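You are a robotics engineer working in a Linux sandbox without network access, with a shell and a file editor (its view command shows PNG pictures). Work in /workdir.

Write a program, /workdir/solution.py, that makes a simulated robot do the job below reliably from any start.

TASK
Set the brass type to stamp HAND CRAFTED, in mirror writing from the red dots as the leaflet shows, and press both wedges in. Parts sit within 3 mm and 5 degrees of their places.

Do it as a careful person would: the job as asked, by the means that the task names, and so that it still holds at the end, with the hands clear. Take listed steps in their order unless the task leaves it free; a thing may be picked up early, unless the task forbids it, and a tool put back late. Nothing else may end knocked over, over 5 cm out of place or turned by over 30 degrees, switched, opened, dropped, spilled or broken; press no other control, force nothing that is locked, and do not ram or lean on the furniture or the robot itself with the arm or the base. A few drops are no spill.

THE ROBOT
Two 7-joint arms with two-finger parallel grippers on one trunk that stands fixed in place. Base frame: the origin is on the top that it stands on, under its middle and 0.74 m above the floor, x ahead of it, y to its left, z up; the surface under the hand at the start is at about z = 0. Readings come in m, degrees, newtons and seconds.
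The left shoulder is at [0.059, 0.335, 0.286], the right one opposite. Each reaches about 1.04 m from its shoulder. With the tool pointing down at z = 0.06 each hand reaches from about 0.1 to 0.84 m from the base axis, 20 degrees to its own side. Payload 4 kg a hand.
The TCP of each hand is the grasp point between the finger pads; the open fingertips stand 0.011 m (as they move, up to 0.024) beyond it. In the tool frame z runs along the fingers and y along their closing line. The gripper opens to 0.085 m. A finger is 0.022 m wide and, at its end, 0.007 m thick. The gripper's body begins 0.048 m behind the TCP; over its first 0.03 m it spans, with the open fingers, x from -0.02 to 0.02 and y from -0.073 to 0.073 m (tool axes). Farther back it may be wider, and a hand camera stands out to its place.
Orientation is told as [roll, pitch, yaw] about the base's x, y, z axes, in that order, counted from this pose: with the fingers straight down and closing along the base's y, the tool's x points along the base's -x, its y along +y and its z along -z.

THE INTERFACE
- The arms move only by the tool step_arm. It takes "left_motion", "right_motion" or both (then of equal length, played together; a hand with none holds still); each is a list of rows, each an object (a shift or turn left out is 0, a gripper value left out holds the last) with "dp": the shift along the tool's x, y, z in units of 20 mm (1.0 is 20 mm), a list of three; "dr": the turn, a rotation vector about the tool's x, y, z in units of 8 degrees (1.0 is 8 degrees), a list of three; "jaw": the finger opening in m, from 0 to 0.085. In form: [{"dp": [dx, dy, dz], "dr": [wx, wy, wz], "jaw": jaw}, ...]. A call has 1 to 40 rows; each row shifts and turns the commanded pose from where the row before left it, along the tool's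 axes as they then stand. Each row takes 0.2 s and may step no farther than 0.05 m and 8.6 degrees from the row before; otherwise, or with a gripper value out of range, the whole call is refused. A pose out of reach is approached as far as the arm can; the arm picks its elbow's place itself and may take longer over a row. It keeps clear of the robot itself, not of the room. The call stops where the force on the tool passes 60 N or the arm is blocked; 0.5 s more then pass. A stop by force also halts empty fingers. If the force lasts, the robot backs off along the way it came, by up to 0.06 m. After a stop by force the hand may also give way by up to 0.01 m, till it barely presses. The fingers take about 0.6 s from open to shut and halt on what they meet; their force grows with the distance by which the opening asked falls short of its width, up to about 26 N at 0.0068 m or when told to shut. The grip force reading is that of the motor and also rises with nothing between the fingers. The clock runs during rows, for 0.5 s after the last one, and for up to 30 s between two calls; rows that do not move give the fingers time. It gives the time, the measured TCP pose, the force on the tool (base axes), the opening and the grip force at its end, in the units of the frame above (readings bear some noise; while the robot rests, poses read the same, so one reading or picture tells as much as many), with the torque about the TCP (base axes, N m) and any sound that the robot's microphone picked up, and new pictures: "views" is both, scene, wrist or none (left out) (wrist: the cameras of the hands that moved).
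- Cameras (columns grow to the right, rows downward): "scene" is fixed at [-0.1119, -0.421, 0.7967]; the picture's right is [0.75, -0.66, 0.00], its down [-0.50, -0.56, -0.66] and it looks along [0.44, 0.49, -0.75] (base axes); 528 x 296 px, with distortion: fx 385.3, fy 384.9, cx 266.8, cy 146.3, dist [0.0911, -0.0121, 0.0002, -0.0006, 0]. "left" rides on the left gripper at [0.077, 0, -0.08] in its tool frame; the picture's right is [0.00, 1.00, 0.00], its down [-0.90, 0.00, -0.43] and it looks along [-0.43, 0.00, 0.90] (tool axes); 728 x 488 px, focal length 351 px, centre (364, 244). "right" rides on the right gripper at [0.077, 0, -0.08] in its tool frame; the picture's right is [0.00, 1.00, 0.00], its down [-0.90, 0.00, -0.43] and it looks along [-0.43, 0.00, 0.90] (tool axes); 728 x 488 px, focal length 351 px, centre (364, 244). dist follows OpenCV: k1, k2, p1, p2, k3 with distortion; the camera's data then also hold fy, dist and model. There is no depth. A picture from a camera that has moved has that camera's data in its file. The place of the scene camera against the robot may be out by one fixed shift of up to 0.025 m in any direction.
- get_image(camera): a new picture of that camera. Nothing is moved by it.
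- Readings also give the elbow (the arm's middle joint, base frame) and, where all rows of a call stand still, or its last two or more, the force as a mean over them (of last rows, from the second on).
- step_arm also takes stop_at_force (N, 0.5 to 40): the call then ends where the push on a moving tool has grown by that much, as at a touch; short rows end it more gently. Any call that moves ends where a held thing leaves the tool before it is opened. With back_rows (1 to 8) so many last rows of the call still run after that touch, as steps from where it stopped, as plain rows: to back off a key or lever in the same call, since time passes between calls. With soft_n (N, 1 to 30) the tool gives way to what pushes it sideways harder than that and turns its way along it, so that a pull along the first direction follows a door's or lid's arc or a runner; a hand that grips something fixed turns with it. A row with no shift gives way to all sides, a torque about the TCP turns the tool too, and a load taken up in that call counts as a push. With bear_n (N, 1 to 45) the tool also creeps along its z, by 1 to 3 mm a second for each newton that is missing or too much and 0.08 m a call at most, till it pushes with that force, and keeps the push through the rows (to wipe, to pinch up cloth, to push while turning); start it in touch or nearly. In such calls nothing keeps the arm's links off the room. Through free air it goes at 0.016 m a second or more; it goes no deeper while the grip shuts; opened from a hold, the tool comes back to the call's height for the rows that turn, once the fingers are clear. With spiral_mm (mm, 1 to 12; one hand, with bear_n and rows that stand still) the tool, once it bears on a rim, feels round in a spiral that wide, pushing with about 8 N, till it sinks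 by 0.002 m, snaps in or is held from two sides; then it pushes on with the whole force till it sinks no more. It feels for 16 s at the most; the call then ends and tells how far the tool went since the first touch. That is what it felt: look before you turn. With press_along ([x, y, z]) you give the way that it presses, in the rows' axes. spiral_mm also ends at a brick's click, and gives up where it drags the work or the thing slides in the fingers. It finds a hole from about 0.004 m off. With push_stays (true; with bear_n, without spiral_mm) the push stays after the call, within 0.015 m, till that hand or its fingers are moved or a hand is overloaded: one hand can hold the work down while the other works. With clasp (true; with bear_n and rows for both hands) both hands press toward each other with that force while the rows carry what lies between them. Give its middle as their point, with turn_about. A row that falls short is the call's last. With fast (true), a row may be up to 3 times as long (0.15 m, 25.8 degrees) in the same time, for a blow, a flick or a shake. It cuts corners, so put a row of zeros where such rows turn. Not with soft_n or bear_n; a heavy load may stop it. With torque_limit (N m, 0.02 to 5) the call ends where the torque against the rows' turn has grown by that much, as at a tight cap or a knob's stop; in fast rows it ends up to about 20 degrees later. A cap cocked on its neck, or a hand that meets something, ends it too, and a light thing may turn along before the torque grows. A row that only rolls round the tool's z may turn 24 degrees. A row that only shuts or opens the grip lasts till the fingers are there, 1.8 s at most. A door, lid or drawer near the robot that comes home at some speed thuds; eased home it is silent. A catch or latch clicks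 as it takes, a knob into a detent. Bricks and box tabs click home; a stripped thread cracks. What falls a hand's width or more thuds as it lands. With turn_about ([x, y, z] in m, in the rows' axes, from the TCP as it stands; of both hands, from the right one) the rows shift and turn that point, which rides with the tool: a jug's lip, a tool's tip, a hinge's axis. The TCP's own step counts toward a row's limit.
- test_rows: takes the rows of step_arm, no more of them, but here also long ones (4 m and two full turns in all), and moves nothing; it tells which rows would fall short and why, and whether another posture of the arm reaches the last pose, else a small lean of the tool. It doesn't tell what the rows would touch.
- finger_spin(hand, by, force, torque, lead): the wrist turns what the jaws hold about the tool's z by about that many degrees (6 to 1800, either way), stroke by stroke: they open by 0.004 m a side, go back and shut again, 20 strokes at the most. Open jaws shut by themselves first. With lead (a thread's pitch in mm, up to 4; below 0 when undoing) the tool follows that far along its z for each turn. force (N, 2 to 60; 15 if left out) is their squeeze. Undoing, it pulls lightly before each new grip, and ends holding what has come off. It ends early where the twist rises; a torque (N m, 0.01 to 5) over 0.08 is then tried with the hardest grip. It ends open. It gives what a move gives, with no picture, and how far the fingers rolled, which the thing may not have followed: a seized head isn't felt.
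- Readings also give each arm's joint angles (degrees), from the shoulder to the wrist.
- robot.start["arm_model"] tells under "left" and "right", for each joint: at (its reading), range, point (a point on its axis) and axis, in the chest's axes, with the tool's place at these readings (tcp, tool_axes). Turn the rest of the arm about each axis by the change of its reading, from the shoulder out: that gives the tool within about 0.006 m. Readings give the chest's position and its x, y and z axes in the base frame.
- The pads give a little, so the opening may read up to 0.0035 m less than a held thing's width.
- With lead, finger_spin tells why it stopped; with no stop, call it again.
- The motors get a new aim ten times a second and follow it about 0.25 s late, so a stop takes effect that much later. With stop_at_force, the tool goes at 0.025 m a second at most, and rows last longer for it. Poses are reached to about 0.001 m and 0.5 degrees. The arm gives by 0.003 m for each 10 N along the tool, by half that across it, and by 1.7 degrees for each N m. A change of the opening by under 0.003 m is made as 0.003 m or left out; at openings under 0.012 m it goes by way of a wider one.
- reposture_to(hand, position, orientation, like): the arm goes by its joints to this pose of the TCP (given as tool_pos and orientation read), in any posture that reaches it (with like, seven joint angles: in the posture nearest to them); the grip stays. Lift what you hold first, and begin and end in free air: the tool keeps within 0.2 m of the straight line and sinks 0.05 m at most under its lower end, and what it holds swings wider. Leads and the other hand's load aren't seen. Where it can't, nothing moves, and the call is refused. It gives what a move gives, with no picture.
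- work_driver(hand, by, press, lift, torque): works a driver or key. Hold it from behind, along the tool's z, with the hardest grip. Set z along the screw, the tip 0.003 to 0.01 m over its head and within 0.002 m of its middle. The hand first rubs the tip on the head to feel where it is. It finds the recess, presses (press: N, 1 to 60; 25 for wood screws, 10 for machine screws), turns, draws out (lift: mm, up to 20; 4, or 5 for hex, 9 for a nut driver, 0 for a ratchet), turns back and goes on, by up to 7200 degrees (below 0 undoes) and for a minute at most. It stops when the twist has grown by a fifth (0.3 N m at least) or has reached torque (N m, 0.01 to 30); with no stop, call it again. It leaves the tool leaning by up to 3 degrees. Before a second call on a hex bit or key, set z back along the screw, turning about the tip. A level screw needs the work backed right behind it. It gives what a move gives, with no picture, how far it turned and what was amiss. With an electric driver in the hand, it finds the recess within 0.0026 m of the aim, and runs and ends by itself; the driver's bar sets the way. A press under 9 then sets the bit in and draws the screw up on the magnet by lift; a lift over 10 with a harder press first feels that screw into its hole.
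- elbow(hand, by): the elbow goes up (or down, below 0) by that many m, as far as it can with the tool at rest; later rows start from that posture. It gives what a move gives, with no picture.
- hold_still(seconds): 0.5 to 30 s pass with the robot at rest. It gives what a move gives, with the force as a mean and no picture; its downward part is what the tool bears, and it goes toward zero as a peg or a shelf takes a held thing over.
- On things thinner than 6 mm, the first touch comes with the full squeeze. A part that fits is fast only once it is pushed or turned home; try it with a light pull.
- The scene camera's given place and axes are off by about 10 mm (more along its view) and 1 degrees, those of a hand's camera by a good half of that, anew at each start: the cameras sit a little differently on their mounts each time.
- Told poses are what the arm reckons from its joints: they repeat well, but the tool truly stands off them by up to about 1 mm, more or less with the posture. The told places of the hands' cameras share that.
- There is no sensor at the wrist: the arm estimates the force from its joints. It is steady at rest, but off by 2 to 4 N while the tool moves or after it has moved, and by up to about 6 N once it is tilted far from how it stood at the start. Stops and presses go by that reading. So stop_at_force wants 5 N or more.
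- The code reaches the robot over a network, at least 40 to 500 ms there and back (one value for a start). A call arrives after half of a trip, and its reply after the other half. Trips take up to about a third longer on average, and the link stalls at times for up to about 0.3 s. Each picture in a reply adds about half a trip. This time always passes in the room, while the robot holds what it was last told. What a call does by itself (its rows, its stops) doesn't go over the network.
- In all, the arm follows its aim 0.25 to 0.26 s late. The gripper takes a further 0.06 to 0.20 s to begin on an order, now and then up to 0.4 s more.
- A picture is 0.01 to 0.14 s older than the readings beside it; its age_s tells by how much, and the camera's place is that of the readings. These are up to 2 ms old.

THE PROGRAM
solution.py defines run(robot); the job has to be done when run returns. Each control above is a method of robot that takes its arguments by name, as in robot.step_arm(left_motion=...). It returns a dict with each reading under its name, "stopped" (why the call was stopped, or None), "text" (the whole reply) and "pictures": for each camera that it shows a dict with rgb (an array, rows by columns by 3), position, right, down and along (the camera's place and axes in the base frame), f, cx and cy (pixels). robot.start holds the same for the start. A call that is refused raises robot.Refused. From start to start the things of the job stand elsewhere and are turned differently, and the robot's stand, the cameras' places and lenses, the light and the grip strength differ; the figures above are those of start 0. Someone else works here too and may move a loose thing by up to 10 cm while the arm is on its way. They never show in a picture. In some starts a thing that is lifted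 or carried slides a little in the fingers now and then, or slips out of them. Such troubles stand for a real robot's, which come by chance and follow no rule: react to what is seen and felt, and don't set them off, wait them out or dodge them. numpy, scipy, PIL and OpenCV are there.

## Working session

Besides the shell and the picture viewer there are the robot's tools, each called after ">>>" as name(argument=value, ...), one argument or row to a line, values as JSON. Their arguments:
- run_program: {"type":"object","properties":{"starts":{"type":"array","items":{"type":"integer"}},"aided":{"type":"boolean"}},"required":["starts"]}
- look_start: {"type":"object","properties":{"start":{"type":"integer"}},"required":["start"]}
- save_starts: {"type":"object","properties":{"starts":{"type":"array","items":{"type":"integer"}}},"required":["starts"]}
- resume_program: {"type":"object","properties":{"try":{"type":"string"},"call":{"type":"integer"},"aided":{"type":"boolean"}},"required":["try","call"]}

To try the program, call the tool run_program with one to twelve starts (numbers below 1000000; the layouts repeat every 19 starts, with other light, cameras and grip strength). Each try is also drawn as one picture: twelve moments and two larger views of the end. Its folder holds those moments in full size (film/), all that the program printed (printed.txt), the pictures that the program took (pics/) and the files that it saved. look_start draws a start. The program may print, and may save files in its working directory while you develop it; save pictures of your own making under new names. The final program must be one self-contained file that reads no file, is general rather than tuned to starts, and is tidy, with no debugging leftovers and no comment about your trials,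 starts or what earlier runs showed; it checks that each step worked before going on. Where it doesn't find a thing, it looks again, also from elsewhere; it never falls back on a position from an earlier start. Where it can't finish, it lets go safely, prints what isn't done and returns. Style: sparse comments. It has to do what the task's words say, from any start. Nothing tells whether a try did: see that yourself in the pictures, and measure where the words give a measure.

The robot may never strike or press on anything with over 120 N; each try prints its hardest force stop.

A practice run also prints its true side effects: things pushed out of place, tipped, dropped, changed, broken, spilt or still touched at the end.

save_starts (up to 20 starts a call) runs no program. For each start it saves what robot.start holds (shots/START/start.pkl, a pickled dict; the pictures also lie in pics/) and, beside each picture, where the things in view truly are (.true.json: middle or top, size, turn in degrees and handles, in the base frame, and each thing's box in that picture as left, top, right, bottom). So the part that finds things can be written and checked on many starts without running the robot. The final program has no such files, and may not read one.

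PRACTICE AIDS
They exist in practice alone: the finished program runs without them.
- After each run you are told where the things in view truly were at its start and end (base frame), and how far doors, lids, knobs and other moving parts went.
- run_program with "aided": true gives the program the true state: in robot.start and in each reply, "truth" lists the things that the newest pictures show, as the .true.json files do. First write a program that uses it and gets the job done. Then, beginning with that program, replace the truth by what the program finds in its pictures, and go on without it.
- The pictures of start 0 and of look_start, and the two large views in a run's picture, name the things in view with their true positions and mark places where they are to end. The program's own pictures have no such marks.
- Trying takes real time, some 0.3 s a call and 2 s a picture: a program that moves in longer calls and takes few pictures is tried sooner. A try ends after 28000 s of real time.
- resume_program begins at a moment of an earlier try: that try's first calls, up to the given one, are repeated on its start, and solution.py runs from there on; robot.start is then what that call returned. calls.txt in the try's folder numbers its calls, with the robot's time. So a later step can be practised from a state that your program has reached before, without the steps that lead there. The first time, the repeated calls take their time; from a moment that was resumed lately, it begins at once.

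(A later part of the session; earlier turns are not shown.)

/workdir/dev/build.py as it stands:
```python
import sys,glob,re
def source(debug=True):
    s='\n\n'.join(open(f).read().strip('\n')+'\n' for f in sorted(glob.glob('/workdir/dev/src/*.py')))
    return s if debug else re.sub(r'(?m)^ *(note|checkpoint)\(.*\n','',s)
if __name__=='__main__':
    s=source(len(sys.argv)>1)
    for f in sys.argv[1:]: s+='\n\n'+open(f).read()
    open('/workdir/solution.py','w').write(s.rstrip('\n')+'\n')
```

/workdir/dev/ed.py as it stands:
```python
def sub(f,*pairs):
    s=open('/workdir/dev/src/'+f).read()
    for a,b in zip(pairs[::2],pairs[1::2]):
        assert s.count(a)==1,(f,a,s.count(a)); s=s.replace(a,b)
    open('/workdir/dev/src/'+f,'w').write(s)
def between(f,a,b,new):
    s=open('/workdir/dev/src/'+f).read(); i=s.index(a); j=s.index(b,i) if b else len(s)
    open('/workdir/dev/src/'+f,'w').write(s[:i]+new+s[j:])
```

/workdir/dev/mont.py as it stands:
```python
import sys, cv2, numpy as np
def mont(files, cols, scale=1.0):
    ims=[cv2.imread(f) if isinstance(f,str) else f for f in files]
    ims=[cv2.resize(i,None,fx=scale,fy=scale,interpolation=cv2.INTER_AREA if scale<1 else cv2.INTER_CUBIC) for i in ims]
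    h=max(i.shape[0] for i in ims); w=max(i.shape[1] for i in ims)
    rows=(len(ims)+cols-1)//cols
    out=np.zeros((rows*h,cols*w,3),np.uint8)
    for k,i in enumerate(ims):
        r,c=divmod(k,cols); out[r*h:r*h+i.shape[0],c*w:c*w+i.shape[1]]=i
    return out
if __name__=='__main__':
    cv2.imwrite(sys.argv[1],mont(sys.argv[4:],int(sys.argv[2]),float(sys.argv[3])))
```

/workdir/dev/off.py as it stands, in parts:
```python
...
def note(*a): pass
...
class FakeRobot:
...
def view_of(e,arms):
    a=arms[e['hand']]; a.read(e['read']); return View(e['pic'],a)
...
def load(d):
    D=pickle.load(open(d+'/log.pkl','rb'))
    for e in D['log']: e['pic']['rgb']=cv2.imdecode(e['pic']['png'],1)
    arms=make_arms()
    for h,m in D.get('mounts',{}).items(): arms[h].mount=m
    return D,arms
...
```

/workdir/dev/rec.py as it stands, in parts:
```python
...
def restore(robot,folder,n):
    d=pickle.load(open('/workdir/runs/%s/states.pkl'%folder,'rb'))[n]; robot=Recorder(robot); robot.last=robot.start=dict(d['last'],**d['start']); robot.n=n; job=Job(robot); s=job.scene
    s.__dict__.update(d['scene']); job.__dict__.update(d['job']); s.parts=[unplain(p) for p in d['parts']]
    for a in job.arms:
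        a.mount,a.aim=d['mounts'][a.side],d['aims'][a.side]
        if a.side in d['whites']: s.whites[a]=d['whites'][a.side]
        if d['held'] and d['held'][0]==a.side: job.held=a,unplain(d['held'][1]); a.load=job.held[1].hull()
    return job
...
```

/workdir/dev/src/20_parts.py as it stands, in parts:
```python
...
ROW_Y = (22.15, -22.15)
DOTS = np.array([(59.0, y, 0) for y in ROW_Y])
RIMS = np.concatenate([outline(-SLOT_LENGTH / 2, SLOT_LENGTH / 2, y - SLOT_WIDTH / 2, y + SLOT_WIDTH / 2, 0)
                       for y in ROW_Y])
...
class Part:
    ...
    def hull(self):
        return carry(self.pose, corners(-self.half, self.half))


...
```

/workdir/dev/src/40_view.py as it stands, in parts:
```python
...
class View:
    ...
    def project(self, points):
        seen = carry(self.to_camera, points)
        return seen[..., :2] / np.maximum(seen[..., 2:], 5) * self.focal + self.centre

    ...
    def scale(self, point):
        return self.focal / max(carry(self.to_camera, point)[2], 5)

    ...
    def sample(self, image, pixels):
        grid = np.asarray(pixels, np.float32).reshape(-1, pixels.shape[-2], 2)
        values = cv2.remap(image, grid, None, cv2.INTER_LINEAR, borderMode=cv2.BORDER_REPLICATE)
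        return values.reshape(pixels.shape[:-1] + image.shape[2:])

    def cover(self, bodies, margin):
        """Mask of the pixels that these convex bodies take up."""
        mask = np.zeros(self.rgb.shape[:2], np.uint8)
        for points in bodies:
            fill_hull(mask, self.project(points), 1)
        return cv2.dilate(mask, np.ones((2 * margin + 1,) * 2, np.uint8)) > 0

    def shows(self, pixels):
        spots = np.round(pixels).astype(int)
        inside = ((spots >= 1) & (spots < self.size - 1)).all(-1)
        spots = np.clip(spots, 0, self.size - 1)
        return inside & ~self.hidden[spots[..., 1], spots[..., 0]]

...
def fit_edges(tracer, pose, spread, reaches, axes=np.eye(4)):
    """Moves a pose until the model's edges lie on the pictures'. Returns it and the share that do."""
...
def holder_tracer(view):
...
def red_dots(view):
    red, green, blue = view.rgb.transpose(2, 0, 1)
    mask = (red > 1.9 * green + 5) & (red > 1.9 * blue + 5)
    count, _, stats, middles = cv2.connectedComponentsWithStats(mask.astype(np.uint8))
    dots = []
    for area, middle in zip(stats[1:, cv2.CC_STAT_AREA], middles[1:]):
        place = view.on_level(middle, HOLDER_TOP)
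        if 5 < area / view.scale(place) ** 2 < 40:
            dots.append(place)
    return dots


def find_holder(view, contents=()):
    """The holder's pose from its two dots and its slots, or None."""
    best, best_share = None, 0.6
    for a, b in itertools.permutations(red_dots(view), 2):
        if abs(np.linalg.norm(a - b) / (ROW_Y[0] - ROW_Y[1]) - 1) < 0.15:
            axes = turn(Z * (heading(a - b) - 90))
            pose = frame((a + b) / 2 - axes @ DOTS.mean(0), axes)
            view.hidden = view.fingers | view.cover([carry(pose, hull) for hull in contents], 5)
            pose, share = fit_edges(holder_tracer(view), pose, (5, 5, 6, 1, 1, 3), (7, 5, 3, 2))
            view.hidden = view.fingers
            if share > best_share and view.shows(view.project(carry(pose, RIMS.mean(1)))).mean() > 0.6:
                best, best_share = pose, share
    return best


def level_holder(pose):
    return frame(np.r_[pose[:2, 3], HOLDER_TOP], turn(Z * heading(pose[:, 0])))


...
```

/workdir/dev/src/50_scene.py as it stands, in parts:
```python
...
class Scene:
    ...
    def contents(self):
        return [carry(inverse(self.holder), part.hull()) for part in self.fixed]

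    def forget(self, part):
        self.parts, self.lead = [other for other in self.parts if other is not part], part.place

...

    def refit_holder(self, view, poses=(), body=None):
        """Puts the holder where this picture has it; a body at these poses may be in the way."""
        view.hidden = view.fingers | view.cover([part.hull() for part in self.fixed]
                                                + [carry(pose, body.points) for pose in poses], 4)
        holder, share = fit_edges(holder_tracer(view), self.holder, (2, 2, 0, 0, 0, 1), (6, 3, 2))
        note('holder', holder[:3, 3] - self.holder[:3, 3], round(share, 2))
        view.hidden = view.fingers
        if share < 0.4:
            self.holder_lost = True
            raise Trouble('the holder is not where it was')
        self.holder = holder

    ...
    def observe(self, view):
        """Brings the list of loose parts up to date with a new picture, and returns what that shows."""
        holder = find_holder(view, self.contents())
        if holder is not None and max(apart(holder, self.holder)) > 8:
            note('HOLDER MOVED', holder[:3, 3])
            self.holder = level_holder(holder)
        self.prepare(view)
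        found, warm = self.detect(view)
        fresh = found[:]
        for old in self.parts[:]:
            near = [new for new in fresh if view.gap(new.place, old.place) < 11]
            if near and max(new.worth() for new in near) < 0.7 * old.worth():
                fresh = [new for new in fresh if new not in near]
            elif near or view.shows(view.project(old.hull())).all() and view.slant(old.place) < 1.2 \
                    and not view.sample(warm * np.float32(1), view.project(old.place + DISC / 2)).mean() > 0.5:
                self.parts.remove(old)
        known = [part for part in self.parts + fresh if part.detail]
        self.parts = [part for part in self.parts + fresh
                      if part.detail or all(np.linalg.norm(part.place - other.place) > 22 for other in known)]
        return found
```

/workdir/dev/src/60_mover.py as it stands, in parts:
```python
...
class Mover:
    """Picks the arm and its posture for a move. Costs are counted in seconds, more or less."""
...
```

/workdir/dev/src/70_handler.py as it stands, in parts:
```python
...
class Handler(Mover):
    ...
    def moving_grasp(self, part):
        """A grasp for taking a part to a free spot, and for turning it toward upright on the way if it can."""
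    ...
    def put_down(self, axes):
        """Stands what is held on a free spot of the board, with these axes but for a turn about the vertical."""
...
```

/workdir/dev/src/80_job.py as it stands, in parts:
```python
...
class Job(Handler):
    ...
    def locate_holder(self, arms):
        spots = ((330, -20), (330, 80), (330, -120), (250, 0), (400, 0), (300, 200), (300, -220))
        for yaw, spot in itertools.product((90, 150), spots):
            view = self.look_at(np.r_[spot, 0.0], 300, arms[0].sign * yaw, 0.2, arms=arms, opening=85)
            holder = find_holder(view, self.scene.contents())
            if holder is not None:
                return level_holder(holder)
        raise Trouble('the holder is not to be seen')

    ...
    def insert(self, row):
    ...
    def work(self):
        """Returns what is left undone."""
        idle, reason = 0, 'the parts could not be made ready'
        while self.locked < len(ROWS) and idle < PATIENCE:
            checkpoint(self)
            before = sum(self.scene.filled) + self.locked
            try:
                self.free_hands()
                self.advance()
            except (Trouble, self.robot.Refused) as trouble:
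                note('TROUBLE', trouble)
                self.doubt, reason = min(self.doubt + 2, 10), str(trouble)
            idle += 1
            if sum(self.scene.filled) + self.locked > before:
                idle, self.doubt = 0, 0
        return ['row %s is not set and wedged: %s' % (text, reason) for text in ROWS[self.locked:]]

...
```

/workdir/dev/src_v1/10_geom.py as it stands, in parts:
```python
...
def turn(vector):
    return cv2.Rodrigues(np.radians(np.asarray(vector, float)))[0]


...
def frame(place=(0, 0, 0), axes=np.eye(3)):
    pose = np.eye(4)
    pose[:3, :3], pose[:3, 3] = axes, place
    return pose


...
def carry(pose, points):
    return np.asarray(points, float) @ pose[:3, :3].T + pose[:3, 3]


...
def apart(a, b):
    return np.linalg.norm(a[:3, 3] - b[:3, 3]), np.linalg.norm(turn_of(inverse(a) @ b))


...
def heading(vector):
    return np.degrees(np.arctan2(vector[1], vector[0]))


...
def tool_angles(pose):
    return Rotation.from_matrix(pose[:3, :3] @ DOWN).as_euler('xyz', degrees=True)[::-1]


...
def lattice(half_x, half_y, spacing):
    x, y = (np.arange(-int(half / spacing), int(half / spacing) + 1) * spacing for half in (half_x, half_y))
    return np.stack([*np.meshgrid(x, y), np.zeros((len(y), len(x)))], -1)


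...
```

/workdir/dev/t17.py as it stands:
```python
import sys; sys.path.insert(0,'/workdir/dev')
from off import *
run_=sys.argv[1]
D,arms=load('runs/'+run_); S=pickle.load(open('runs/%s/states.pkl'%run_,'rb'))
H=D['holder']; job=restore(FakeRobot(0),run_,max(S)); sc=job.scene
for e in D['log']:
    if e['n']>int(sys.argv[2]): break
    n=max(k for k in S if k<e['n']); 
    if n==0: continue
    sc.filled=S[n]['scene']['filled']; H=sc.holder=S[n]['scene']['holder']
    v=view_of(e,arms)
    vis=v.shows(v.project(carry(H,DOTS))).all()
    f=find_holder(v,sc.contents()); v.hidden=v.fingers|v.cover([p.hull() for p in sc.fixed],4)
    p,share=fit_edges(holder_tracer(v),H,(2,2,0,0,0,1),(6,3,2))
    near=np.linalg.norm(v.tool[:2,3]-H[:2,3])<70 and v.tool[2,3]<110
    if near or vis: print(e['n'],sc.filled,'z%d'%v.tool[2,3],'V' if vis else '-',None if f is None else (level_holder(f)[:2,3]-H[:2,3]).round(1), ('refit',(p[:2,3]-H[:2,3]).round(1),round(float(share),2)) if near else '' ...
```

```bash
cd /workdir && cat > /tmp/e.py <<'E'
import sys; sys.path.insert(0,'/workdir/dev')
from ed import *
sub('40_view.py',"(red > 1.9 * green + 5) & (red > 1.9 * blue + 5)","(red > 1.55 * green + 5) & (red > 1.55 * blue + 5)","if 5 < area / view.scale(place) ** 2 < 40:","if 4 < area / view.scale(place) ** 2 < 50:")
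E
python3 /tmp/e.py; python3 dev/t17.py 016_start3 910 | grep " V " | awk '{print $1,$4,$6,$7,$8}' | sed "s/('refit'.*//" | paste - - - - - | cut -c1-190; grep -n "find_holder" dev/*.py | head
```

```text
52 z99 [-0.5 1.3] 	60 z99 [-0.6 1.4] 	70 z99 [ 0.4 -0.1]	78 z99 [ 0.2 -0.2]	82 z96 None  
91 z181 [ 0.3 -1.2]	94 z116 [ 0.3 -1.4]	101 z99 [ 0.5 -1.	109 z99 [ 0.3 -1.	121 z181 [0.3 0.5] 
169 z180 None  	279 z96 [ 0.6 -0.1]	286 z99 [-0.2 0. ]	294 z99 [-0.1 0.2] 	321 z99 [-0.2 0.6] 
329 z99 [-0. 0.6] 	332 z92 [0.2 0.3] 	431 z99 [0.4 0.7] 	439 z99 [0.6 0.8] 	453 z99 None 
461 z99 None 	475 z99 [0.1 0. ]	483 z99 [ 0.3 -0.1]	493 z99 [ 0. -0.5]	501 z99 [-0.1 0.3] 
523 z92 [2.3 0. ]	594 z87 [-1.1 -0.2] 	608 z96 [-0.5 -0.4] 	637 z99 [-0.3 -0.3] 	646 z209 [-0.5 0.6] 
648 z186 [-0.1 -0.1] 	650 z209 [-0. -0.] 	653 z118 [-0.2 0.3] 	660 z99 [-0.3 -0.5] 	669 z209 [-0.7 0.5] 
671 z187 [-0.3 -0.1] 	673 z187 [-0.4 2.4] 	675 z187 [0.2 0.2] 	678 z96 [-0.7 1.3] 	685 z99 [ 0.1 -0.
694 z187 [-0.9 -0.3] 	696 z187 [-0.4 -0.3] 	698 z187 [-0.6 2.2] 	700 z187 [-0.4 0.3] 	710 z99 [-0.3 -0.4] 
719 z187 [-0.3 0.1] 	722 z95 None  	731 z101 [ 0.5 -0.6]	740 z187 [ 0.4 -0.4]	742 z187 [ 0.4 -0.5]
744 z187 [0. 1.8] 	746 z209 [ 0.7 -0.5]	756 z98 [ 0.2 -1.	765 z165 [ 206. -153.6]	767 z187 [-0.4 -0.3] 
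769 z187 [-0.1 2.3] 	771 z210 [0.3 0.3] 	774 z96 [-0.3 -0.3] 	792 z95 None  	878 z187 [-0.4 2.1] 
880 z187 [0.1 1.3] 	882 z187 [-0.3 5.2] 	884 z187 [0.2 1.8] 	886 z187 [229.6 49.9] 	892 z187 None  
894 z187 [-0.6 1.6] 	896 z187 [-0.5 1. ]	898 z187 None  	900 z187 [0.3 1.1] 	902 z187 [-1.1 1.8] 
906 z187 [-0.7 1.5] 				
dev/t1.py:8:        t=time.time();p=find_holder(v)
dev/t17.py:13:    f=find_holder(v,sc.contents()); v.hidden=v.fingers|v.cover([p.hull() for p in sc.fixed],4)
dev/x_collect.py:25:            go(a,tool_pose((330,y*a.sign,190),a.sign*90)); H=find_holder(a.look())
dev/x_collect.py:30:            go(a,p); v=a.look(); f=find_holder(v)
```

```bash
cd /workdir && cat > dev/t18.py <<'E'
import sys; sys.path.insert(0,'/workdir/dev')
from off import *
def cands(view, contents=()):
    for a, b in itertools.permutations(red_dots(view), 2):
        if abs(np.linalg.norm(a - b) / (ROW_Y[0] - ROW_Y[1]) - 1) < 0.15:
            axes = turn(Z * (heading(a - b) - 90))
            pose = frame((a + b) / 2 - axes @ DOTS.mean(0), axes)
            view.hidden = view.fingers | view.cover([carry(pose, hull) for hull in contents], 5)
            pose, share = fit_edges(holder_tracer(view), pose, (5, 5, 6, 1, 1, 3), (7, 5, 3, 2))
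            view.hidden = view.fingers
            sh=view.shows(view.project(carry(pose, RIMS.mean(1)))).mean()
            mid=view.sample(view.rgb,view.project(carry(pose,lattice(55,6,4).reshape(-1,3))))
            dots=np.linalg.norm(view.project(carry(pose,DOTS))-view.project(np.array([a,b])),axis=1).max()/view.scale(a)
            if share>.45: yield pose,share,sh,dots
for run_ in ('016_start3','016_start1'):
  D,arms=load('runs/'+run_); S=pickle.load(open('runs/%s/states.pkl'%run_,'rb'))
  job=restore(FakeRobot(0),run_,max(S)); sc=job.scene; good=[]
  for e in D['log']:
    n=max(k for k in S if k<e['n']); 
    sc.filled=S[n]['scene']['filled']; H=D['holder']
    v=view_of(e,arms)
    for cont in (sc.contents(),()):
      for p,share,sh,dots in cands(v,cont):
        ok=np.linalg.norm(p[:2,3]-H[:2,3])<10
        row=(e['n'],len(cont),p[:3,3].round(),np.degrees(np.arccos(p[2,2])).round(1),round(float(share),2),round(float(sh),2),round(float(dots),1))
        if ok: good.append((p[2,3],row[3],share,dots)) if len(cont)==sum(sc.filled) else 0
        else: print(*row)
  print(np.percentile(good,[0,5,50,95,100],axis=0))
E
python3 dev/t18.py | cut -c1-120 | tail -60
```

```text
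1180 14 [665. 103.  35.] 0.6 0.55 0.25 6.0
1182 14 [301. 541.  33.] 0.3 0.54 0.5 6.6
1200 14 [572. 142.  29.] 0.7 0.47 1.0 5.3
1230 14 [638. -13.  34.] 0.2 0.76 0.12 5.9
1232 14 [490. -89.  30.] 2.2 0.68 0.75 3.0
1232 0 [484. -89.  36.] 1.8 0.47 0.75 6.0
1236 14 [683. -40.  36.] 0.1 0.65 0.25 8.9
1240 14 [539. 238.  36.] 0.2 0.45 0.62 9.5
1240 14 [510. 116.  33.] 0.5 0.5 0.62 5.4
1240 0 [511. 113.  33.] 0.7 0.47 0.62 4.5
1262 14 [673. 113.  33.] 0.5 0.58 0.0 6.3
1264 14 [305. 528.  38.] 0.7 0.74 1.0 6.7
1266 14 [658. -55.  35.] 0.7 0.61 0.75 9.6
1266 14 [542. -24.  34.] 0.3 0.56 0.5 6.1
1268 14 [505.  49.  31.] 1.3 0.58 1.0 6.3
1268 14 [503. -68.  26.] 2.4 0.47 0.38 5.9
1280 14 [266.  72.  33.] 0.1 0.63 0.38 3.0
1292 14 [495. -90.  32.] 0.8 0.73 1.0 4.5
1296 14 [586. -12.  28.] 0.1 0.49 0.0 4.6
1298 14 [497. -90.  28.] 0.4 0.6 1.0 6.0
1298 14 [497. 141.  28.] 0.1 0.47 0.25 9.4
1304 14 [686. -33.  36.] 0.2 0.58 0.25 9.0
1304 14 [568.  -5.  31.] 0.1 0.51 0.38 4.9
1322 14 [678.  72.  36.] 0.1 0.47 0.25 6.6
1330 14 [663. 102.  37.] 0.6 0.52 0.25 6.3
1340 14 [616. -75.  37.] 2.0 0.48 0.75 2.0
1352 14 [490. -90.  29.] 2.4 0.5 1.0 3.3
1352 0 [485. -90.  35.] 1.9 0.46 1.0 5.8
1354 14 [321. 561.  26.] 0.3 0.56 1.0 9.8
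1356 14 [682. -42.  37.] 0.2 0.58 0.25 7.8
1380 14 [490. -90.  30.] 2.4 0.48 1.0 3.5
1428 14 [266.  72.  33.] 0.0 0.62 0.38 2.7
1444 14 [498. -90.  27.] 0.8 0.6 1.0 5.3
1444 14 [ 493. -209.   34.] 0.6 0.48 0.25 6.5
1444 14 [696.  89.  38.] 1.2 0.63 0.0 10.6
1444 14 [577. 126.  29.] 0.2 0.53 0.88 11.0
1444 0 [497. -90.  26.] 2.5 0.53 1.0 1.7
1446 14 [542. 237.  39.] 0.5 0.56 0.62 13.6
1452 14 [539. 225.  37.] 0.7 0.52 0.12 9.5
1456 14 [616. -75.  39.] 2.3 0.45 0.75 2.1
1466 0 [278.  51.  30.] 0.9 0.59 1.0 2.9
1473 14 [311. 529.  38.] 0.3 0.62 1.0 5.6
1473 14 [323. 563.  25.] 0.1 0.56 1.0 8.8
1475 14 [681. -42.  38.] 0.5 0.6 0.25 9.2
1485 0 [ 620. -131.   28.] 3.0 0.51 0.25 1.8
1489 14 [266.  72.  33.] 0.1 0.64 0.38 2.8
1500 14 [491. -90.  28.] 2.5 0.51 1.0 3.7
1500 14 [573. 140.  30.] 0.4 0.46 0.12 8.2
1508 14 [664. 102.  35.] 0.6 0.58 0.25 5.5
1518 14 [615. -76.  38.] 2.1 0.47 0.75 2.2
[[29.38  0.    0.6   0.09]
 [30.91  0.1   0.75  0.16]
 [31.92  0.4   0.87  0.5 ]
 [32.92  1.2   0.97  1.23]
 [33.8   2.2   0.99  8.94]]
[[29.38  0.1   0.78  0.15]
 [30.37  0.1   0.81  0.16]
 [31.94  0.45  0.87  0.31]
 [32.77  0.87  0.93  1.15]
 [33.41  2.1   0.94  2.04]]
```

```bash
cd /workdir && python3 - <<'E'
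import json,glob
for s in range(19):
    r=None
    for f in glob.glob(f'shots/{s}/pics/*.true.json'):
        d=json.load(open(f)); d=d if isinstance(d,list) else d.get('things',d)
        for t in d:
            if 'holder' in t['name']: r=t
    print(s,r and (r['centre'],r.get('turn',r.get('yaw'))),end=' | ')
E
```

```text
0 None | 1 ([0.33, 0.015, 0.022], -90.0) | 2 None | 3 None | 4 None | 5 None | 6 None | 7 None | 8 None | 9 None | 10 None | 11 None | 12 None | 13 None | 14 None | 15 None | 16 None | 17 None | 18 ([0.38, -0.085, 0.022], -90.0) | 
```

```bash
cd /workdir && cat > /tmp/e.py <<'E'
import sys; sys.path.insert(0,'/workdir/dev')
from ed import *
sub('40_view.py',
"""            if share > best_share and view.shows(view.project(carry(pose, RIMS.mean(1)))).mean() > 0.6:
""","""            if (share > best_share and view.shows(view.project(carry(pose, RIMS.mean(1)))).mean() > 0.6
                    and max(map(view.gap, carry(pose, DOTS), (a, b))) < 2.5):
""")
sub('50_scene.py',
"""    def refit_holder(self""","""    def holder_in(self, view):
        \"\"\"The holder as this picture has it, or None. The leaflet's drawings of it lie beyond the board.\"\"\"
        holder = find_holder(view, self.contents())
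        if holder is None or abs(holder[0, 3] - self.board[0, 3]) > 150:
            return None
        return level_holder(holder)

    def refit_holder(self""",
"""        holder = find_holder(view, self.contents())
        if holder is not None and max(apart(holder, self.holder)) > 8:
            note('HOLDER MOVED', holder[:3, 3])
            self.holder = level_holder(holder)
""","""        holder = self.holder_in(view)
        if holder is not None and max(apart(holder, self.holder)) > 8:
            note('HOLDER MOVED', holder[:3, 3])
            self.holder = holder
""")
sub('80_job.py',
"""        spots = ((330, -20), (330, 80), (330, -120), (250, 0), (400, 0), (300, 200), (300, -220))
""","""        spots = [(330, -20), (330, 80), (330, -120), (250, 0), (400, 0), (300, 200), (300, -220)]
        if self.ready:
            spots.insert(0, self.scene.holder[:2, 3])
""",
"""            holder = find_holder(view, self.scene.contents())
            if holder is not None:
                return level_holder(holder)
""","""            holder = self.scene.holder_in(view)
            if holder is not None:
                return holder
""",
"""            idle += 1
""","""            idle += 1
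            self.doubt = max(self.doubt, min(idle - 4, 10))
""")
E
python3 /tmp/e.py; python3 dev/t17.py 016_start3 1500 | grep " V " | awk '{print $1,$6,$7,$8}' | sed "s/('refit'.*//" | paste - - - - - - - - | cut -c1-190
cat > dev/t19.py <<'E'
import sys,os; sys.path.insert(0,'/workdir/dev')
from off import *
Mover.go=lambda s,m:(print('go',np.array(m.stops).round().tolist(),m.pose[:3,3],tool_angles(m.pose)),1/0)
for n in (542,131):
    job=restore(FakeRobot(0),'016_start3',n); job.doubt=0
    arm,part=job.held
    cur=arm.pose[:3,:3]@part.pose[:3,:3]
    for axes in (max((turn(arm.pose[:3,1]*q)@cur for q in (90,-90)),key=lambda a:a[2,2]),cur):
        t=time.time()
        try: job.put_down(axes)
        except ZeroDivisionError: print(time.time()-t)
job=restore(FakeRobot(0),'016_start1',337); part=min(job.scene.parts,key=lambda p:np.linalg.norm(p.place-(230,-6,20)))
g=job.moving_grasp(part); arm=g.move.arm; job.scene.forget(part); part.pose=g.grip; job.held=arm,part; arm.load=part.hull(); arm.joints=g.move.stops[-1]; arm.pose=arm.aim=g.move.hover; arm.opening=13
t=time.time()
try: job.put_down(g.axes)
except ZeroDivisionError: print(time.time()-t)
E
python3 dev/t19.py
```

```text
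52 [-0.5 1.3] 	60 [-0.6 1.4] 	70 [ 0.4 -0.1]	78 [ 0.2 -0.2]	82 None  	91 [ 0.3 -1.2]	94 [ 0.3 -1.4]	101 [ 0.5 -1.
109 [ 0.3 -1.	121 [0.3 0.5] 	169 None  	279 [ 0.6 -0.1]	286 [-0.2 0. ]	294 [-0.1 0.2] 	321 [-0.2 0.6] 	329 [-0. 0.6] 
332 [0.2 0.3] 	431 [0.4 0.7] 	439 [0.6 0.8] 	453 None 	461 None 	475 [0.1 0. ]	483 [ 0.3 -0.1]	493 [ 0. -0.5]
501 [-0.1 0.3] 	523 [2.3 0. ]	594 [-1.1 -0.2] 	608 [-0.5 -0.4] 	637 [-0.3 -0.3] 	646 [-0.5 0.6] 	648 [-0.1 -0.1] 	650 [-0. -0.] 
653 [-0.2 0.3] 	660 [-0.3 -0.5] 	669 [-0.7 0.5] 	671 [-0.3 -0.1] 	673 [-0.4 2.4] 	675 [0.2 0.2] 	678 [-0.7 1.3] 	685 [ 0.1 -0.
694 [-0.9 -0.3] 	696 [-0.4 -0.3] 	698 [-0.6 2.2] 	700 [-0.4 0.3] 	710 [-0.3 -0.4] 	719 [-0.3 0.1] 	722 None  	731 [ 0.5 -0.6]
740 [ 0.4 -0.4]	742 [ 0.4 -0.5]	744 [0. 1.8] 	746 [ 0.7 -0.5]	756 [ 0.2 -1.	765 None  	767 [-0.4 -0.3] 	769 [-0.1 2.3] 
771 [0.3 0.3] 	774 [-0.3 -0.3] 	792 None  	878 [-0.4 2.1] 	880 [0.1 1.3] 	882 [-0.2 3.8] 	884 [0.2 1.9] 	886 None  
892 None  	894 [-0.6 1.6] 	896 [-0.5 1. ]	898 None  	900 [0.3 1.1] 	902 [-1.1 1.8] 	906 [-0.7 1.5] 	911 [0.5 1.7] 
913 [0.3 1. ]	915 [0.4 3.3] 	917 [0.8 0.6] 	919 [-0. 1.7] 	923 None  	925 [-0.8 1.6] 	927 [0.1 1.7] 	929 None  
931 [0.2 0.8] 	933 [-1.2 1.7] 	935 [-0.4 0.4] 	941 [0.2 2.1] 	943 [0.5 1.2] 	945 [0.7 2.9] 	947 [1. 0.7] 	949 [-0.1 2. ]
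953 None  	957 [0. 1.1] 	959 None  	961 [0.1 0.8] 	963 [-1.5 1.7] 	965 [-0.5 0.4] 	969 [0.5 1. ]	971 [0.3 0.9] 
973 [0.5 2.9] 	975 [0.9 0.6] 	977 [0. 2.] 	981 [0.8 2.9] 	985 [-0.2 1.1] 	989 [-0. 1.6] 	991 [-0.9 1.7] 	993 [-0.2 0.4] 
997 None  	999 [0.1 1. ]	1001 [0.8 2.7] 	1003 [1.1 1.2] 	1005 [-0.3 1.9] 	1011 [-0. 1.6] 	1013 [-2.2 1.1] 	1015 None  
1017 [0.1 0.8] 	1019 [-0.6 1.2] 	1021 [-0.8 0.2] 	1025 [0.5 1.4] 	1027 [0.8 2.1] 	1029 [0.6 2.5] 	1031 [ 0.5 -0.1]	1039 [-0.2 1.3] 
1041 [0.1 1. ]	1043 [0.2 2.3] 	1045 [0.2 1.6] 	1049 [-0.8 0.3] 	1055 [0.6 2. ]	1057 [0.1 0.6] 	1059 [0.7 2.9] 	1061 [1.2 0.9] 
1063 [0.2 1.5] 	1067 None  	1069 None  	1071 [0. 1.1] 	1075 [0.4 1.6] 	1083 [-0.7 1.2] 	1088 [-0.2 1.9] 	1090 [-0.2 0.7] 
1094 [1.4 0.8] 	1096 [0.1 1.8] 	1100 [0.7 3.5] 	1102 [-0.2 1.5] 	1104 [-0.1 1.5] 	1106 [-0.1 2.5] 	1108 [0.1 0.7] 	1110 [-1.7 1.6] 
1112 [-0.4 0.2] 	1114 None  	1116 [0.2 1.8] 	1118 [0. 0.8] 	1120 [0.7 3. ]	1122 [ 1.4 -0.5]	1124 [0.3 1.3] 	1128 None  
1130 [-0.2 1.4] 	1132 [-0. 0.9] 	1134 [0.2 2.2] 	1136 [0.2 1. ]	1140 [-0.8 0.5] 	1144 [0.2 1.4] 	1146 [0.5 1.2] 	1150 [0.9 1. ]
1152 [-0.3 1.9] 	1154 [0.4 0.9] 	1158 [-0.2 1.7] 	1160 [-0.1 1.5] 	1162 None  	1164 [0.1 0.4] 	1168 [-0.4 0.2] 	1172 [-0.1 1.6] 
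1174 [0.3 1. ]	1176 [0.6 2.4] 	1178 [0.7 0.2] 	1180 None  	1182 [0.5 0.6] 	1184 None  	1186 [-0.5 1.5] 	1188 [-0. 1.2] 
1192 [0.1 1. ]	1196 [0.3 0.5] 	1200 [-0.1 1.7] 	1202 [0.5 1.2] 	1204 [0. 2.3] 	1206 None  	1208 [0.2 1.9] 	1210 [0.6 1.5] 
1214 [0.8 3.9] 	1216 [-0.5 1.2] 	1218 [0.3 1. ]	1222 [-0.1 0.9] 	1224 None  	1226 [-0.6 0.4] 	1230 [0.3 2.9] 	1232 None  
1234 [0.1 1.3] 	1236 [0.5 2.9] 	1238 [ 0.6 -0.1]	1240 [-0.3 2.3] 	1246 [1. 2.8] 	1250 [-0.1 1.4] 	1254 [0.2 1.4] 	1258 [-0.6 0.3] 
1260 None  	1262 [0.2 1.5] 	1264 [0.4 0.9] 	1266 [1.3 2.5] 	1268 [1. 0.5] 	1270 None  	1274 None  	1276 [-0.2 1.4] 
1278 [-0.1 1.4] 	1280 None  	1282 [0.3 0.9] 	1286 [-0.2 0.4] 	1292 [0.9 3. ]	1294 [0.1 0.7] 	1296 [0.7 2. ]	1298 [1.1 0.8] 
1300 None  	1304 [0.9 2.9] 	1306 [-0.1 1.6] 	1308 [-0.3 1.7] 	1312 [0.1 1.3] 	1317 [-0.5 1.4] 	1322 [0.5 1. ]	1324 [0.1 0.8] 
1328 [0.3 0.2] 	1330 [-0. 1.9] 	1332 [0.4 1. ]	1336 [-0.4 1.5] 	1338 [-0.2 1.2] 	1342 [0.5 0.5] 	1347 [-0.7 1.3] 	1352 [0.5 1.7] 
1354 [0.2 1. ]	1356 [0.6 2.2] 	1358 [1.6 1.5] 	1360 [-0.5 1.6] 	1364 [1.1 1.8] 	1366 [-0.1 1.3] 	1368 [-0. 1.] 	1372 [0.5 0.6] 
1376 [-0.6 0.4] 	1380 [0.4 2. ]	1382 [0. 1.] 	1384 [-0.9 5.6] 	1386 [0.5 1.9] 	1392 None  	1394 [-0.5 1.2] 	1396 [-0.2 1.1] 
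1398 [0.5 0.9] 	1400 [0.1 0.9] 	1402 [-1.1 1.6] 	1408 [0.3 1.8] 	1410 [0.1 1. ]	1412 [-0.8 5.3] 	1414 [1.3 0.9] 	1416 [-0.3 2.1] 
1418 [0.4 1. ]	1422 [0.4 3.4] 	1424 None  	1426 [-0.1 1.2] 	1428 None  	1430 [-0.1 0.3] 	1434 [-0.3 0.5] 	1436 [-0.3 3.8] 
1438 [-0.1 2.2] 	1440 [0.7 1.7] 	1444 [1.5 0.7] 	1446 [-0.1 2.1] 	1450 None  	1452 [-0.3 1.5] 	1454 [-0.2 1.8] 	1458 [0.1 1.4] 
1466 [-0.7 1.1] 	1471 [0.1 1.7] 	1473 [0.1 0.3] 	1475 [0.8 2.4] 	1477 None  	1483 None  	1489 None  	1491 [0.1 0.9] 
1495 [0.4 0.7] 	1500 [0.7 1.8] 						
go [[53.0, 26.0, 9.0, 125.0, 28.0, 23.0, 41.0], [47.0, 24.0, 16.0, 134.0, -4.0, 6.0, 33.0], [50.0, 25.0, 15.0, 138.0, -40.0, -11.0, 26.0], [60.0, 33.0, 8.0, 138.0, -78.0, -35.0, 18.0], [70.0, 43.0, 0.0, 138.0, -104.0, -52.0, 11.0], [71.0, 52.0, 0.0, 125.0, -128.0, -64.0, 3.0]] [327.18 225.49  38.41] [-123.47   62.      0.38]
3.5430166721343994
go [[57.0, 28.0, 0.0, 131.0, 64.0, 31.0, 44.0]] [365.1  118.62  40.6 ] [ 20.1 -28.    0.2]
3.5233547687530518
go [[68.0, 35.0, 10.0, 107.0, -42.0, 34.0, -30.0], [71.0, 35.0, 5.0, 113.0, -29.0, 5.0, -20.0], [69.0, 42.0, 3.0, 118.0, -18.0, -26.0, -9.0], [69.0, 52.0, 0.0, 119.0, -8.0, -54.0, 1.0]] [328.97 264.41  36.37] [-118.91   62.1    -0.19]
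1.6607046127319336
go [[54.0, 50.0, 0.0, 77.0, -27.0, 68.0, -51.0]] [252.67 161.66  40.63] [169.3 -27.9  -0.1]
3.796560287475586
go [[63.0, 28.0, 0.0, 117.0, -0.0, 35.0, 48.0]] [230.63  -6.56  42.5 ] [69.4  0.   0. ]
9.01454472541809
```

```bash
cd /workdir && python3 dev/build.py dev/rec.py && python3 -c "import solution"
```

```text
(no output)
```

>>> run_program(
  starts=[1,6,13],
  aided=true,
)

```text
start 1: the program ran to its end; ended at 999 s after 511 calls; force stops 0; side effects: none; picture: runs/017_start1/film.png
truly, at the start (base frame, m): diamond type block middle [0.2, 0.195, 0.023], turned -144.0 degrees; letter a type block middle [0.167, 0.034, 0.011], turned 153.0 degrees; letter n type block middle [0.223, -0.225, 0.023], turned -166.0 degrees; letter d type block middle [0.165, -0.067, 0.008], turned 83.0 degrees; diamond type block middle [0.252, 0.284, 0.023], turned -128.0 degrees; letter c type block middle [0.24, 0.212, 0.023], turned 99.0 degrees; letter r type block middle [0.229, -0.037, 0.023], turned 176.0 degrees; letter a type block middle [0.297, 0.106, 0.023], turned 15.0 degrees; letter t type block middle [0.194, -0.178, 0.023], turned 2.0 degrees; letter e type block middle [0.173, 0.143, 0.011], turned -26.0 degrees; letter d type block middle [0.239, 0.031, 0.023], turned -17.0 degrees; locking wedge middle [0.328, -0.109, 0.018], turned 126.0 degrees; locking wedge middle [0.202, 0.108, 0.018], turned -85.0 degrees; type leaflet middle [0.621, 0.007, 0.133], turned -89.0 degrees; letter p type block middle [0.29, -0.156, 0.023], turned -90.0 degrees; type holder middle [0.33, 0.015, 0.022], turned -90.0 degrees
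truly, at the end (base frame, m): diamond type block middle [0.352, -0.028, 0.034], turned 90.0 degrees; letter h type block middle [0.353, -0.012, 0.034], turned -90.0 degrees; letter a type block middle [0.308, -0.003, 0.034], turned -90.0 degrees; letter n type block middle [0.352, 0.015, 0.034], turned -90.0 degrees; letter d type block middle [0.309, 0.047, 0.034], turned -90.0 degrees; diamond type block middle [0.352, 0.045, 0.034], turned 90.0 degrees; letter c type block middle [0.308, -0.031, 0.034], turned -90.0 degrees; letter r type block middle [0.308, -0.017, 0.034], turned -90.0 degrees; letter a type block middle [0.352, 0.002, 0.034], turned -90.0 degrees; letter f type block middle [0.308, 0.01, 0.034], turned -90.0 degrees; letter t type block middle [0.308, 0.022, 0.034], turned -90.0 degrees; letter e type block middle [0.308, 0.034, 0.034], turned -90.0 degrees; letter d type block middle [0.352, 0.028, 0.034], turned -90.0 degrees; locking wedge middle [0.352, 0.061, 0.033], turned 90.0 degrees; locking wedge middle [0.308, 0.061, 0.033], turned -90.0 degrees; letter b type block middle [0.29, 0.282, 0.023], turned -90.0 degrees
Both rows are set and wedged.

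start 6: the program ran to its end; ended at 1084 s after 545 calls; force stops 0; side effects: none; picture: runs/017_start6/film.png
truly, at the start (base frame, m): diamond type block middle [0.428, 0.283, 0.023], turned -80.0 degrees; letter h type block middle [0.403, -0.218, 0.023], turned -42.0 degrees; letter a type block middle [0.462, 0.17, 0.023], turned 164.0 degrees; letter n type block middle [0.453, -0.089, 0.023], turned -178.0 degrees; letter d type block middle [0.466, 0.106, 0.023], turned 79.0 degrees; diamond type block middle [0.421, 0.422, 0.023], turned 54.0 degrees; letter c type block middle [0.339, 0.257, 0.023], turned 91.0 degrees; letter r type block middle [0.216, 0.043, 0.008], turned -104.0 degrees; letter a type block middle [0.261, 0.237, 0.023], turned -63.0 degrees; letter f type block middle [0.212, -0.127, 0.006], turned -13.0 degrees; letter t type block middle [0.518, -0.215, 0.023], turned -133.0 degrees; letter e type block middle [0.21, 0.107, 0.011], turned -133.0 degrees; letter d type block middle [0.213, 0.163, 0.011], turned 125.0 degrees; locking wedge middle [0.43, -0.025, 0.018], turned -21.0 degrees; locking wedge middle [0.193, 0.027, 0.006], turned 37.0 degrees; letter o type block middle [0.34, -0.058, 0.023], turned -90.0 degrees
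truly, at the end (base frame, m): diamond type block middle [0.402, 0.022, 0.034], turned -90.0 degrees; letter h type block middle [0.402, 0.038, 0.034], turned -90.0 degrees; letter a type block middle [0.402, 0.051, 0.034], turned -90.0 degrees; letter n type block middle [0.402, 0.065, 0.034], turned -90.0 degrees; letter d type block middle [0.402, 0.078, 0.034], turned -90.0 degrees; diamond type block middle [0.402, 0.094, 0.034], turned 90.0 degrees; letter c type block middle [0.358, 0.019, 0.034], turned -90.0 degrees; letter r type block middle [0.358, 0.033, 0.034], turned -90.0 degrees; letter a type block middle [0.358, 0.047, 0.034], turned -90.0 degrees; letter f type block middle [0.358, 0.059, 0.034], turned -90.0 degrees; letter t type block middle [0.358, 0.072, 0.034], turned -90.0 degrees; letter e type block middle [0.358, 0.084, 0.034], turned -90.0 degrees; letter d type block middle [0.358, 0.097, 0.034], turned -90.0 degrees; locking wedge middle [0.402, 0.111, 0.033], turned 90.0 degrees; locking wedge middle [0.358, 0.111, 0.033], turned -90.0 degrees; letter b type block middle [0.34, 0.332, 0.023], turned -90.0 degrees
Both rows are set and wedged.

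start 13: the program ran to its end; ended at 1180 s after 618 calls; force stops 0; side effects: none; picture: runs/017_start13/film.png
truly, at the start (base frame, m): diamond type block middle [0.285, 0.321, 0.023], turned 10.0 degrees; letter h type block middle [0.289, -0.166, 0.023], turned 37.0 degrees; letter a type block middle [0.235, 0.126, 0.023], turned 120.0 degrees; letter n type block middle [0.368, -0.103, 0.023], turned 67.0 degrees; letter d type block middle [0.101, -0.05, 0.011], turned 159.0 degrees; diamond type block middle [0.292, 0.276, 0.023], turned 167.0 degrees; letter c type block middle [0.089, 0.025, 0.011], turned -13.0 degrees; letter r type block middle [0.362, -0.042, 0.023], turned 124.0 degrees; letter a type block middle [0.211, -0.181, 0.023], turned -91.0 degrees; letter f type block middle [0.386, -0.303, 0.023], turned 6.0 degrees; letter t type block middle [0.16, -0.296, 0.023], turned -20.0 degrees; letter e type block middle [0.288, 0.182, 0.023], turned -13.0 degrees; letter d type block middle [0.213, 0.023, 0.023], turned 28.0 degrees; locking wedge middle [0.183, -0.075, 0.018], turned 163.0 degrees; locking wedge middle [0.278, -0.25, 0.018], turned 115.0 degrees; type leaflet middle [0.537, -0.105, 0.133], turned -91.0 degrees
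truly, at the end (base frame, m): diamond type block middle [0.302, 0.044, 0.034], turned -90.0 degrees; letter h type block middle [0.302, -0.012, 0.034], turned -90.0 degrees; letter a type block middle [0.302, 0.001, 0.034], turned -90.0 degrees; letter n type block middle [0.302, 0.015, 0.034], turned 90.0 degrees; letter d type block middle [0.259, 0.047, 0.034], turned -90.0 degrees; diamond type block middle [0.302, -0.028, 0.034], turned 90.0 degrees; letter c type block middle [0.258, -0.031, 0.034], turned -90.0 degrees; letter r type block middle [0.258, -0.017, 0.034], turned -90.0 degrees; letter a type block middle [0.258, -0.004, 0.034], turned -90.0 degrees; letter f type block middle [0.259, 0.009, 0.034], turned -90.0 degrees; letter t type block middle [0.258, 0.021, 0.034], turned -90.0 degrees; letter e type block middle [0.258, 0.034, 0.034], turned -90.0 degrees; letter d type block middle [0.302, 0.028, 0.034], turned -90.0 degrees; locking wedge middle [0.302, 0.061, 0.033], turned 90.0 degrees; locking wedge middle [0.258, 0.061, 0.033], turned -90.0 degrees; letter b type block middle [0.24, 0.282, 0.023], turned -90.0 degrees
Both rows are set and wedged.
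```

```bash
cd /workdir; cat > dev/tr.sh <<'E'
for d in runs/$1_start*; do echo == $d; grep -E "TROUBLE|STOP|HEARD|REFUSED|MOVED" $d/dbg.txt | grep -v "STOP.*held thing" | cut -c1-130 | head -${2:-14}; done
E
sh dev/tr.sh 017; grep -h "press" runs/017_start*/dbg.txt | paste - - - - - - | cut -c1-200; grep -h " set \| slid \| down " runs/017_start13/dbg.txt | paste - - - | cut -c1-150
```

```text
== runs/017_start1
== runs/017_start13
84 TROUBLE stopped (left hand): the held thing left the tool; the commanded pose is now the measured one
367 TROUBLE the letter A slipped
== runs/017_start6
170 TROUBLE the wedge was not where it had been seen
196 REFUSED it found no way there; nothing moved
196 REFUSED it found no way there; nothing moved
209 press 70.1 -0.2 False	210 press 68.6 3.4 False	211 press 68.4 9.4 False	212 press 68.2 14.6 False	213 press 67.3 19.1 True	214 press 67.2 25.9 True
502 press 70.1 0.4 False	503 press 68.8 3.9 False	504 press 68.6 9.6 False	505 press 68.4 15.6 False	506 press 67.3 19.6 True	507 press 67.2 25.8 True
301 press 70.7 0.5 False	302 press 68.8 2.7 False	303 press 68.5 9.7 False	304 press 67.4 14.8 True	305 press 67.2 22.1 True	609 press 70.4 0.0 False
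610 press 69.3 4.3 False	611 press 69.1 10.5 False	612 press 68.8 16.5 False	613 press 67.8 20.7 True	614 press 67.7 27.0 True	232 press 71.1 1.2 False
233 press 68.6 3.3 False	234 press 68.4 10.3 False	235 press 68.3 14.4 False	236 press 67.9 20.4 False	237 press 67.2 27.4 True	533 press 69.8 -0.9 False
534 press 68.9 2.8 False	535 press 68.8 7.7 False	536 press 68.5 12.7 False	537 press 68.3 17.9 False	538 press 67.3 20.6 True	539 press 67.3 25.7 True
69 down -0.0 [1.6 1.7 5.9]	71 slid -0.3 [2.3 5.5 1.7]	75 set * 0.98 [0.2 0.2 0. ] 0.1
153 down -0.0 [-1.6  1.1  6.2]	155 slid -0.1 [-2.1  5.3 -1.1]	159 set H 0.98 [-0.   0.3  0. ] 0.5
176 down -0.1 [0.  0.  5.1]	178 slid -0.3 [ 0.6  4.5 -1. ]	182 set A 0.99 [-0.3 -0.1  0. ] 0.6
196 down -0.0 [-0.1  1.3  5.4]	198 slid -0.4 [ 0.3  6.1 -1.2]	202 set N 0.97 [-0.2 -0.4  0. ] 1.2
214 down 0.6 [0.  0.  4.9]	216 slid -0.1 [-0.9  6.  -1.6]	220 set D 0.99 [ 0.1 -0.1  0. ] 0.1
249 down 0.2 [ 1.  -0.6  7.2]	251 slid -0.1 [1.  4.5 0.8]	255 set * 0.99 [ 0.5 -0.5  0. ] 0.7
291 down 8.4 [1.9 0.  0.7]	293 down 0.9 [0.1 2.2 7.5]	297 set wedge 0.77 [ 0.8  0.  -0.7] 0.0
334 down 0.2 [-0.2 -0.6  5.6]	337 slid -1.6 [-0.5  7.4  1.4]	341 set C 0.97 [0.2 0.1 0. ] 0.4
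353 down -0.0 [0.7 0.9 7.3]	355 slid -0.4 [0.4 3.6 1.7]	359 set R 0.97 [-0.1 -0.4  0. ] 0.2
420 down -0.0 [-0.4  2.6  4.7]	422 slid -0.3 [-0.1  2.7  1.3]	426 set A 0.98 [ 0.2 -0.2  0. ] 0.3
439 down 0.1 [-0.2  0.1  4.6]	441 slid -0.3 [-0.1  5.5 -2.8]	445 set F 0.98 [-0.1  0.2  0. ] 0.3
479 down -0.1 [0.6 1.1 6.4]	482 slid -1.6 [2.3 5.2 3.3]	486 set T 0.97 [ 0.7 -0.4  0. ] 0.5
498 down 0.1 [2.1 0.1 8. ]	500 slid -0.8 [2.4 3.5 2.8]	504 set E 0.97 [ 1.  -0.3  0. ] 0.4
534 down 0.1 [-1.1 -0.7  6.7]	536 slid -0.6 [-1.   4.1  0.8]	540 set D 0.97 [0.2 0.  0. ] 0.1
601 down 1.5 [-1.1 -0.7  8. ]	605 set wedge 0.67 [ 0.3 -0.3  0.4] 0.0	
```

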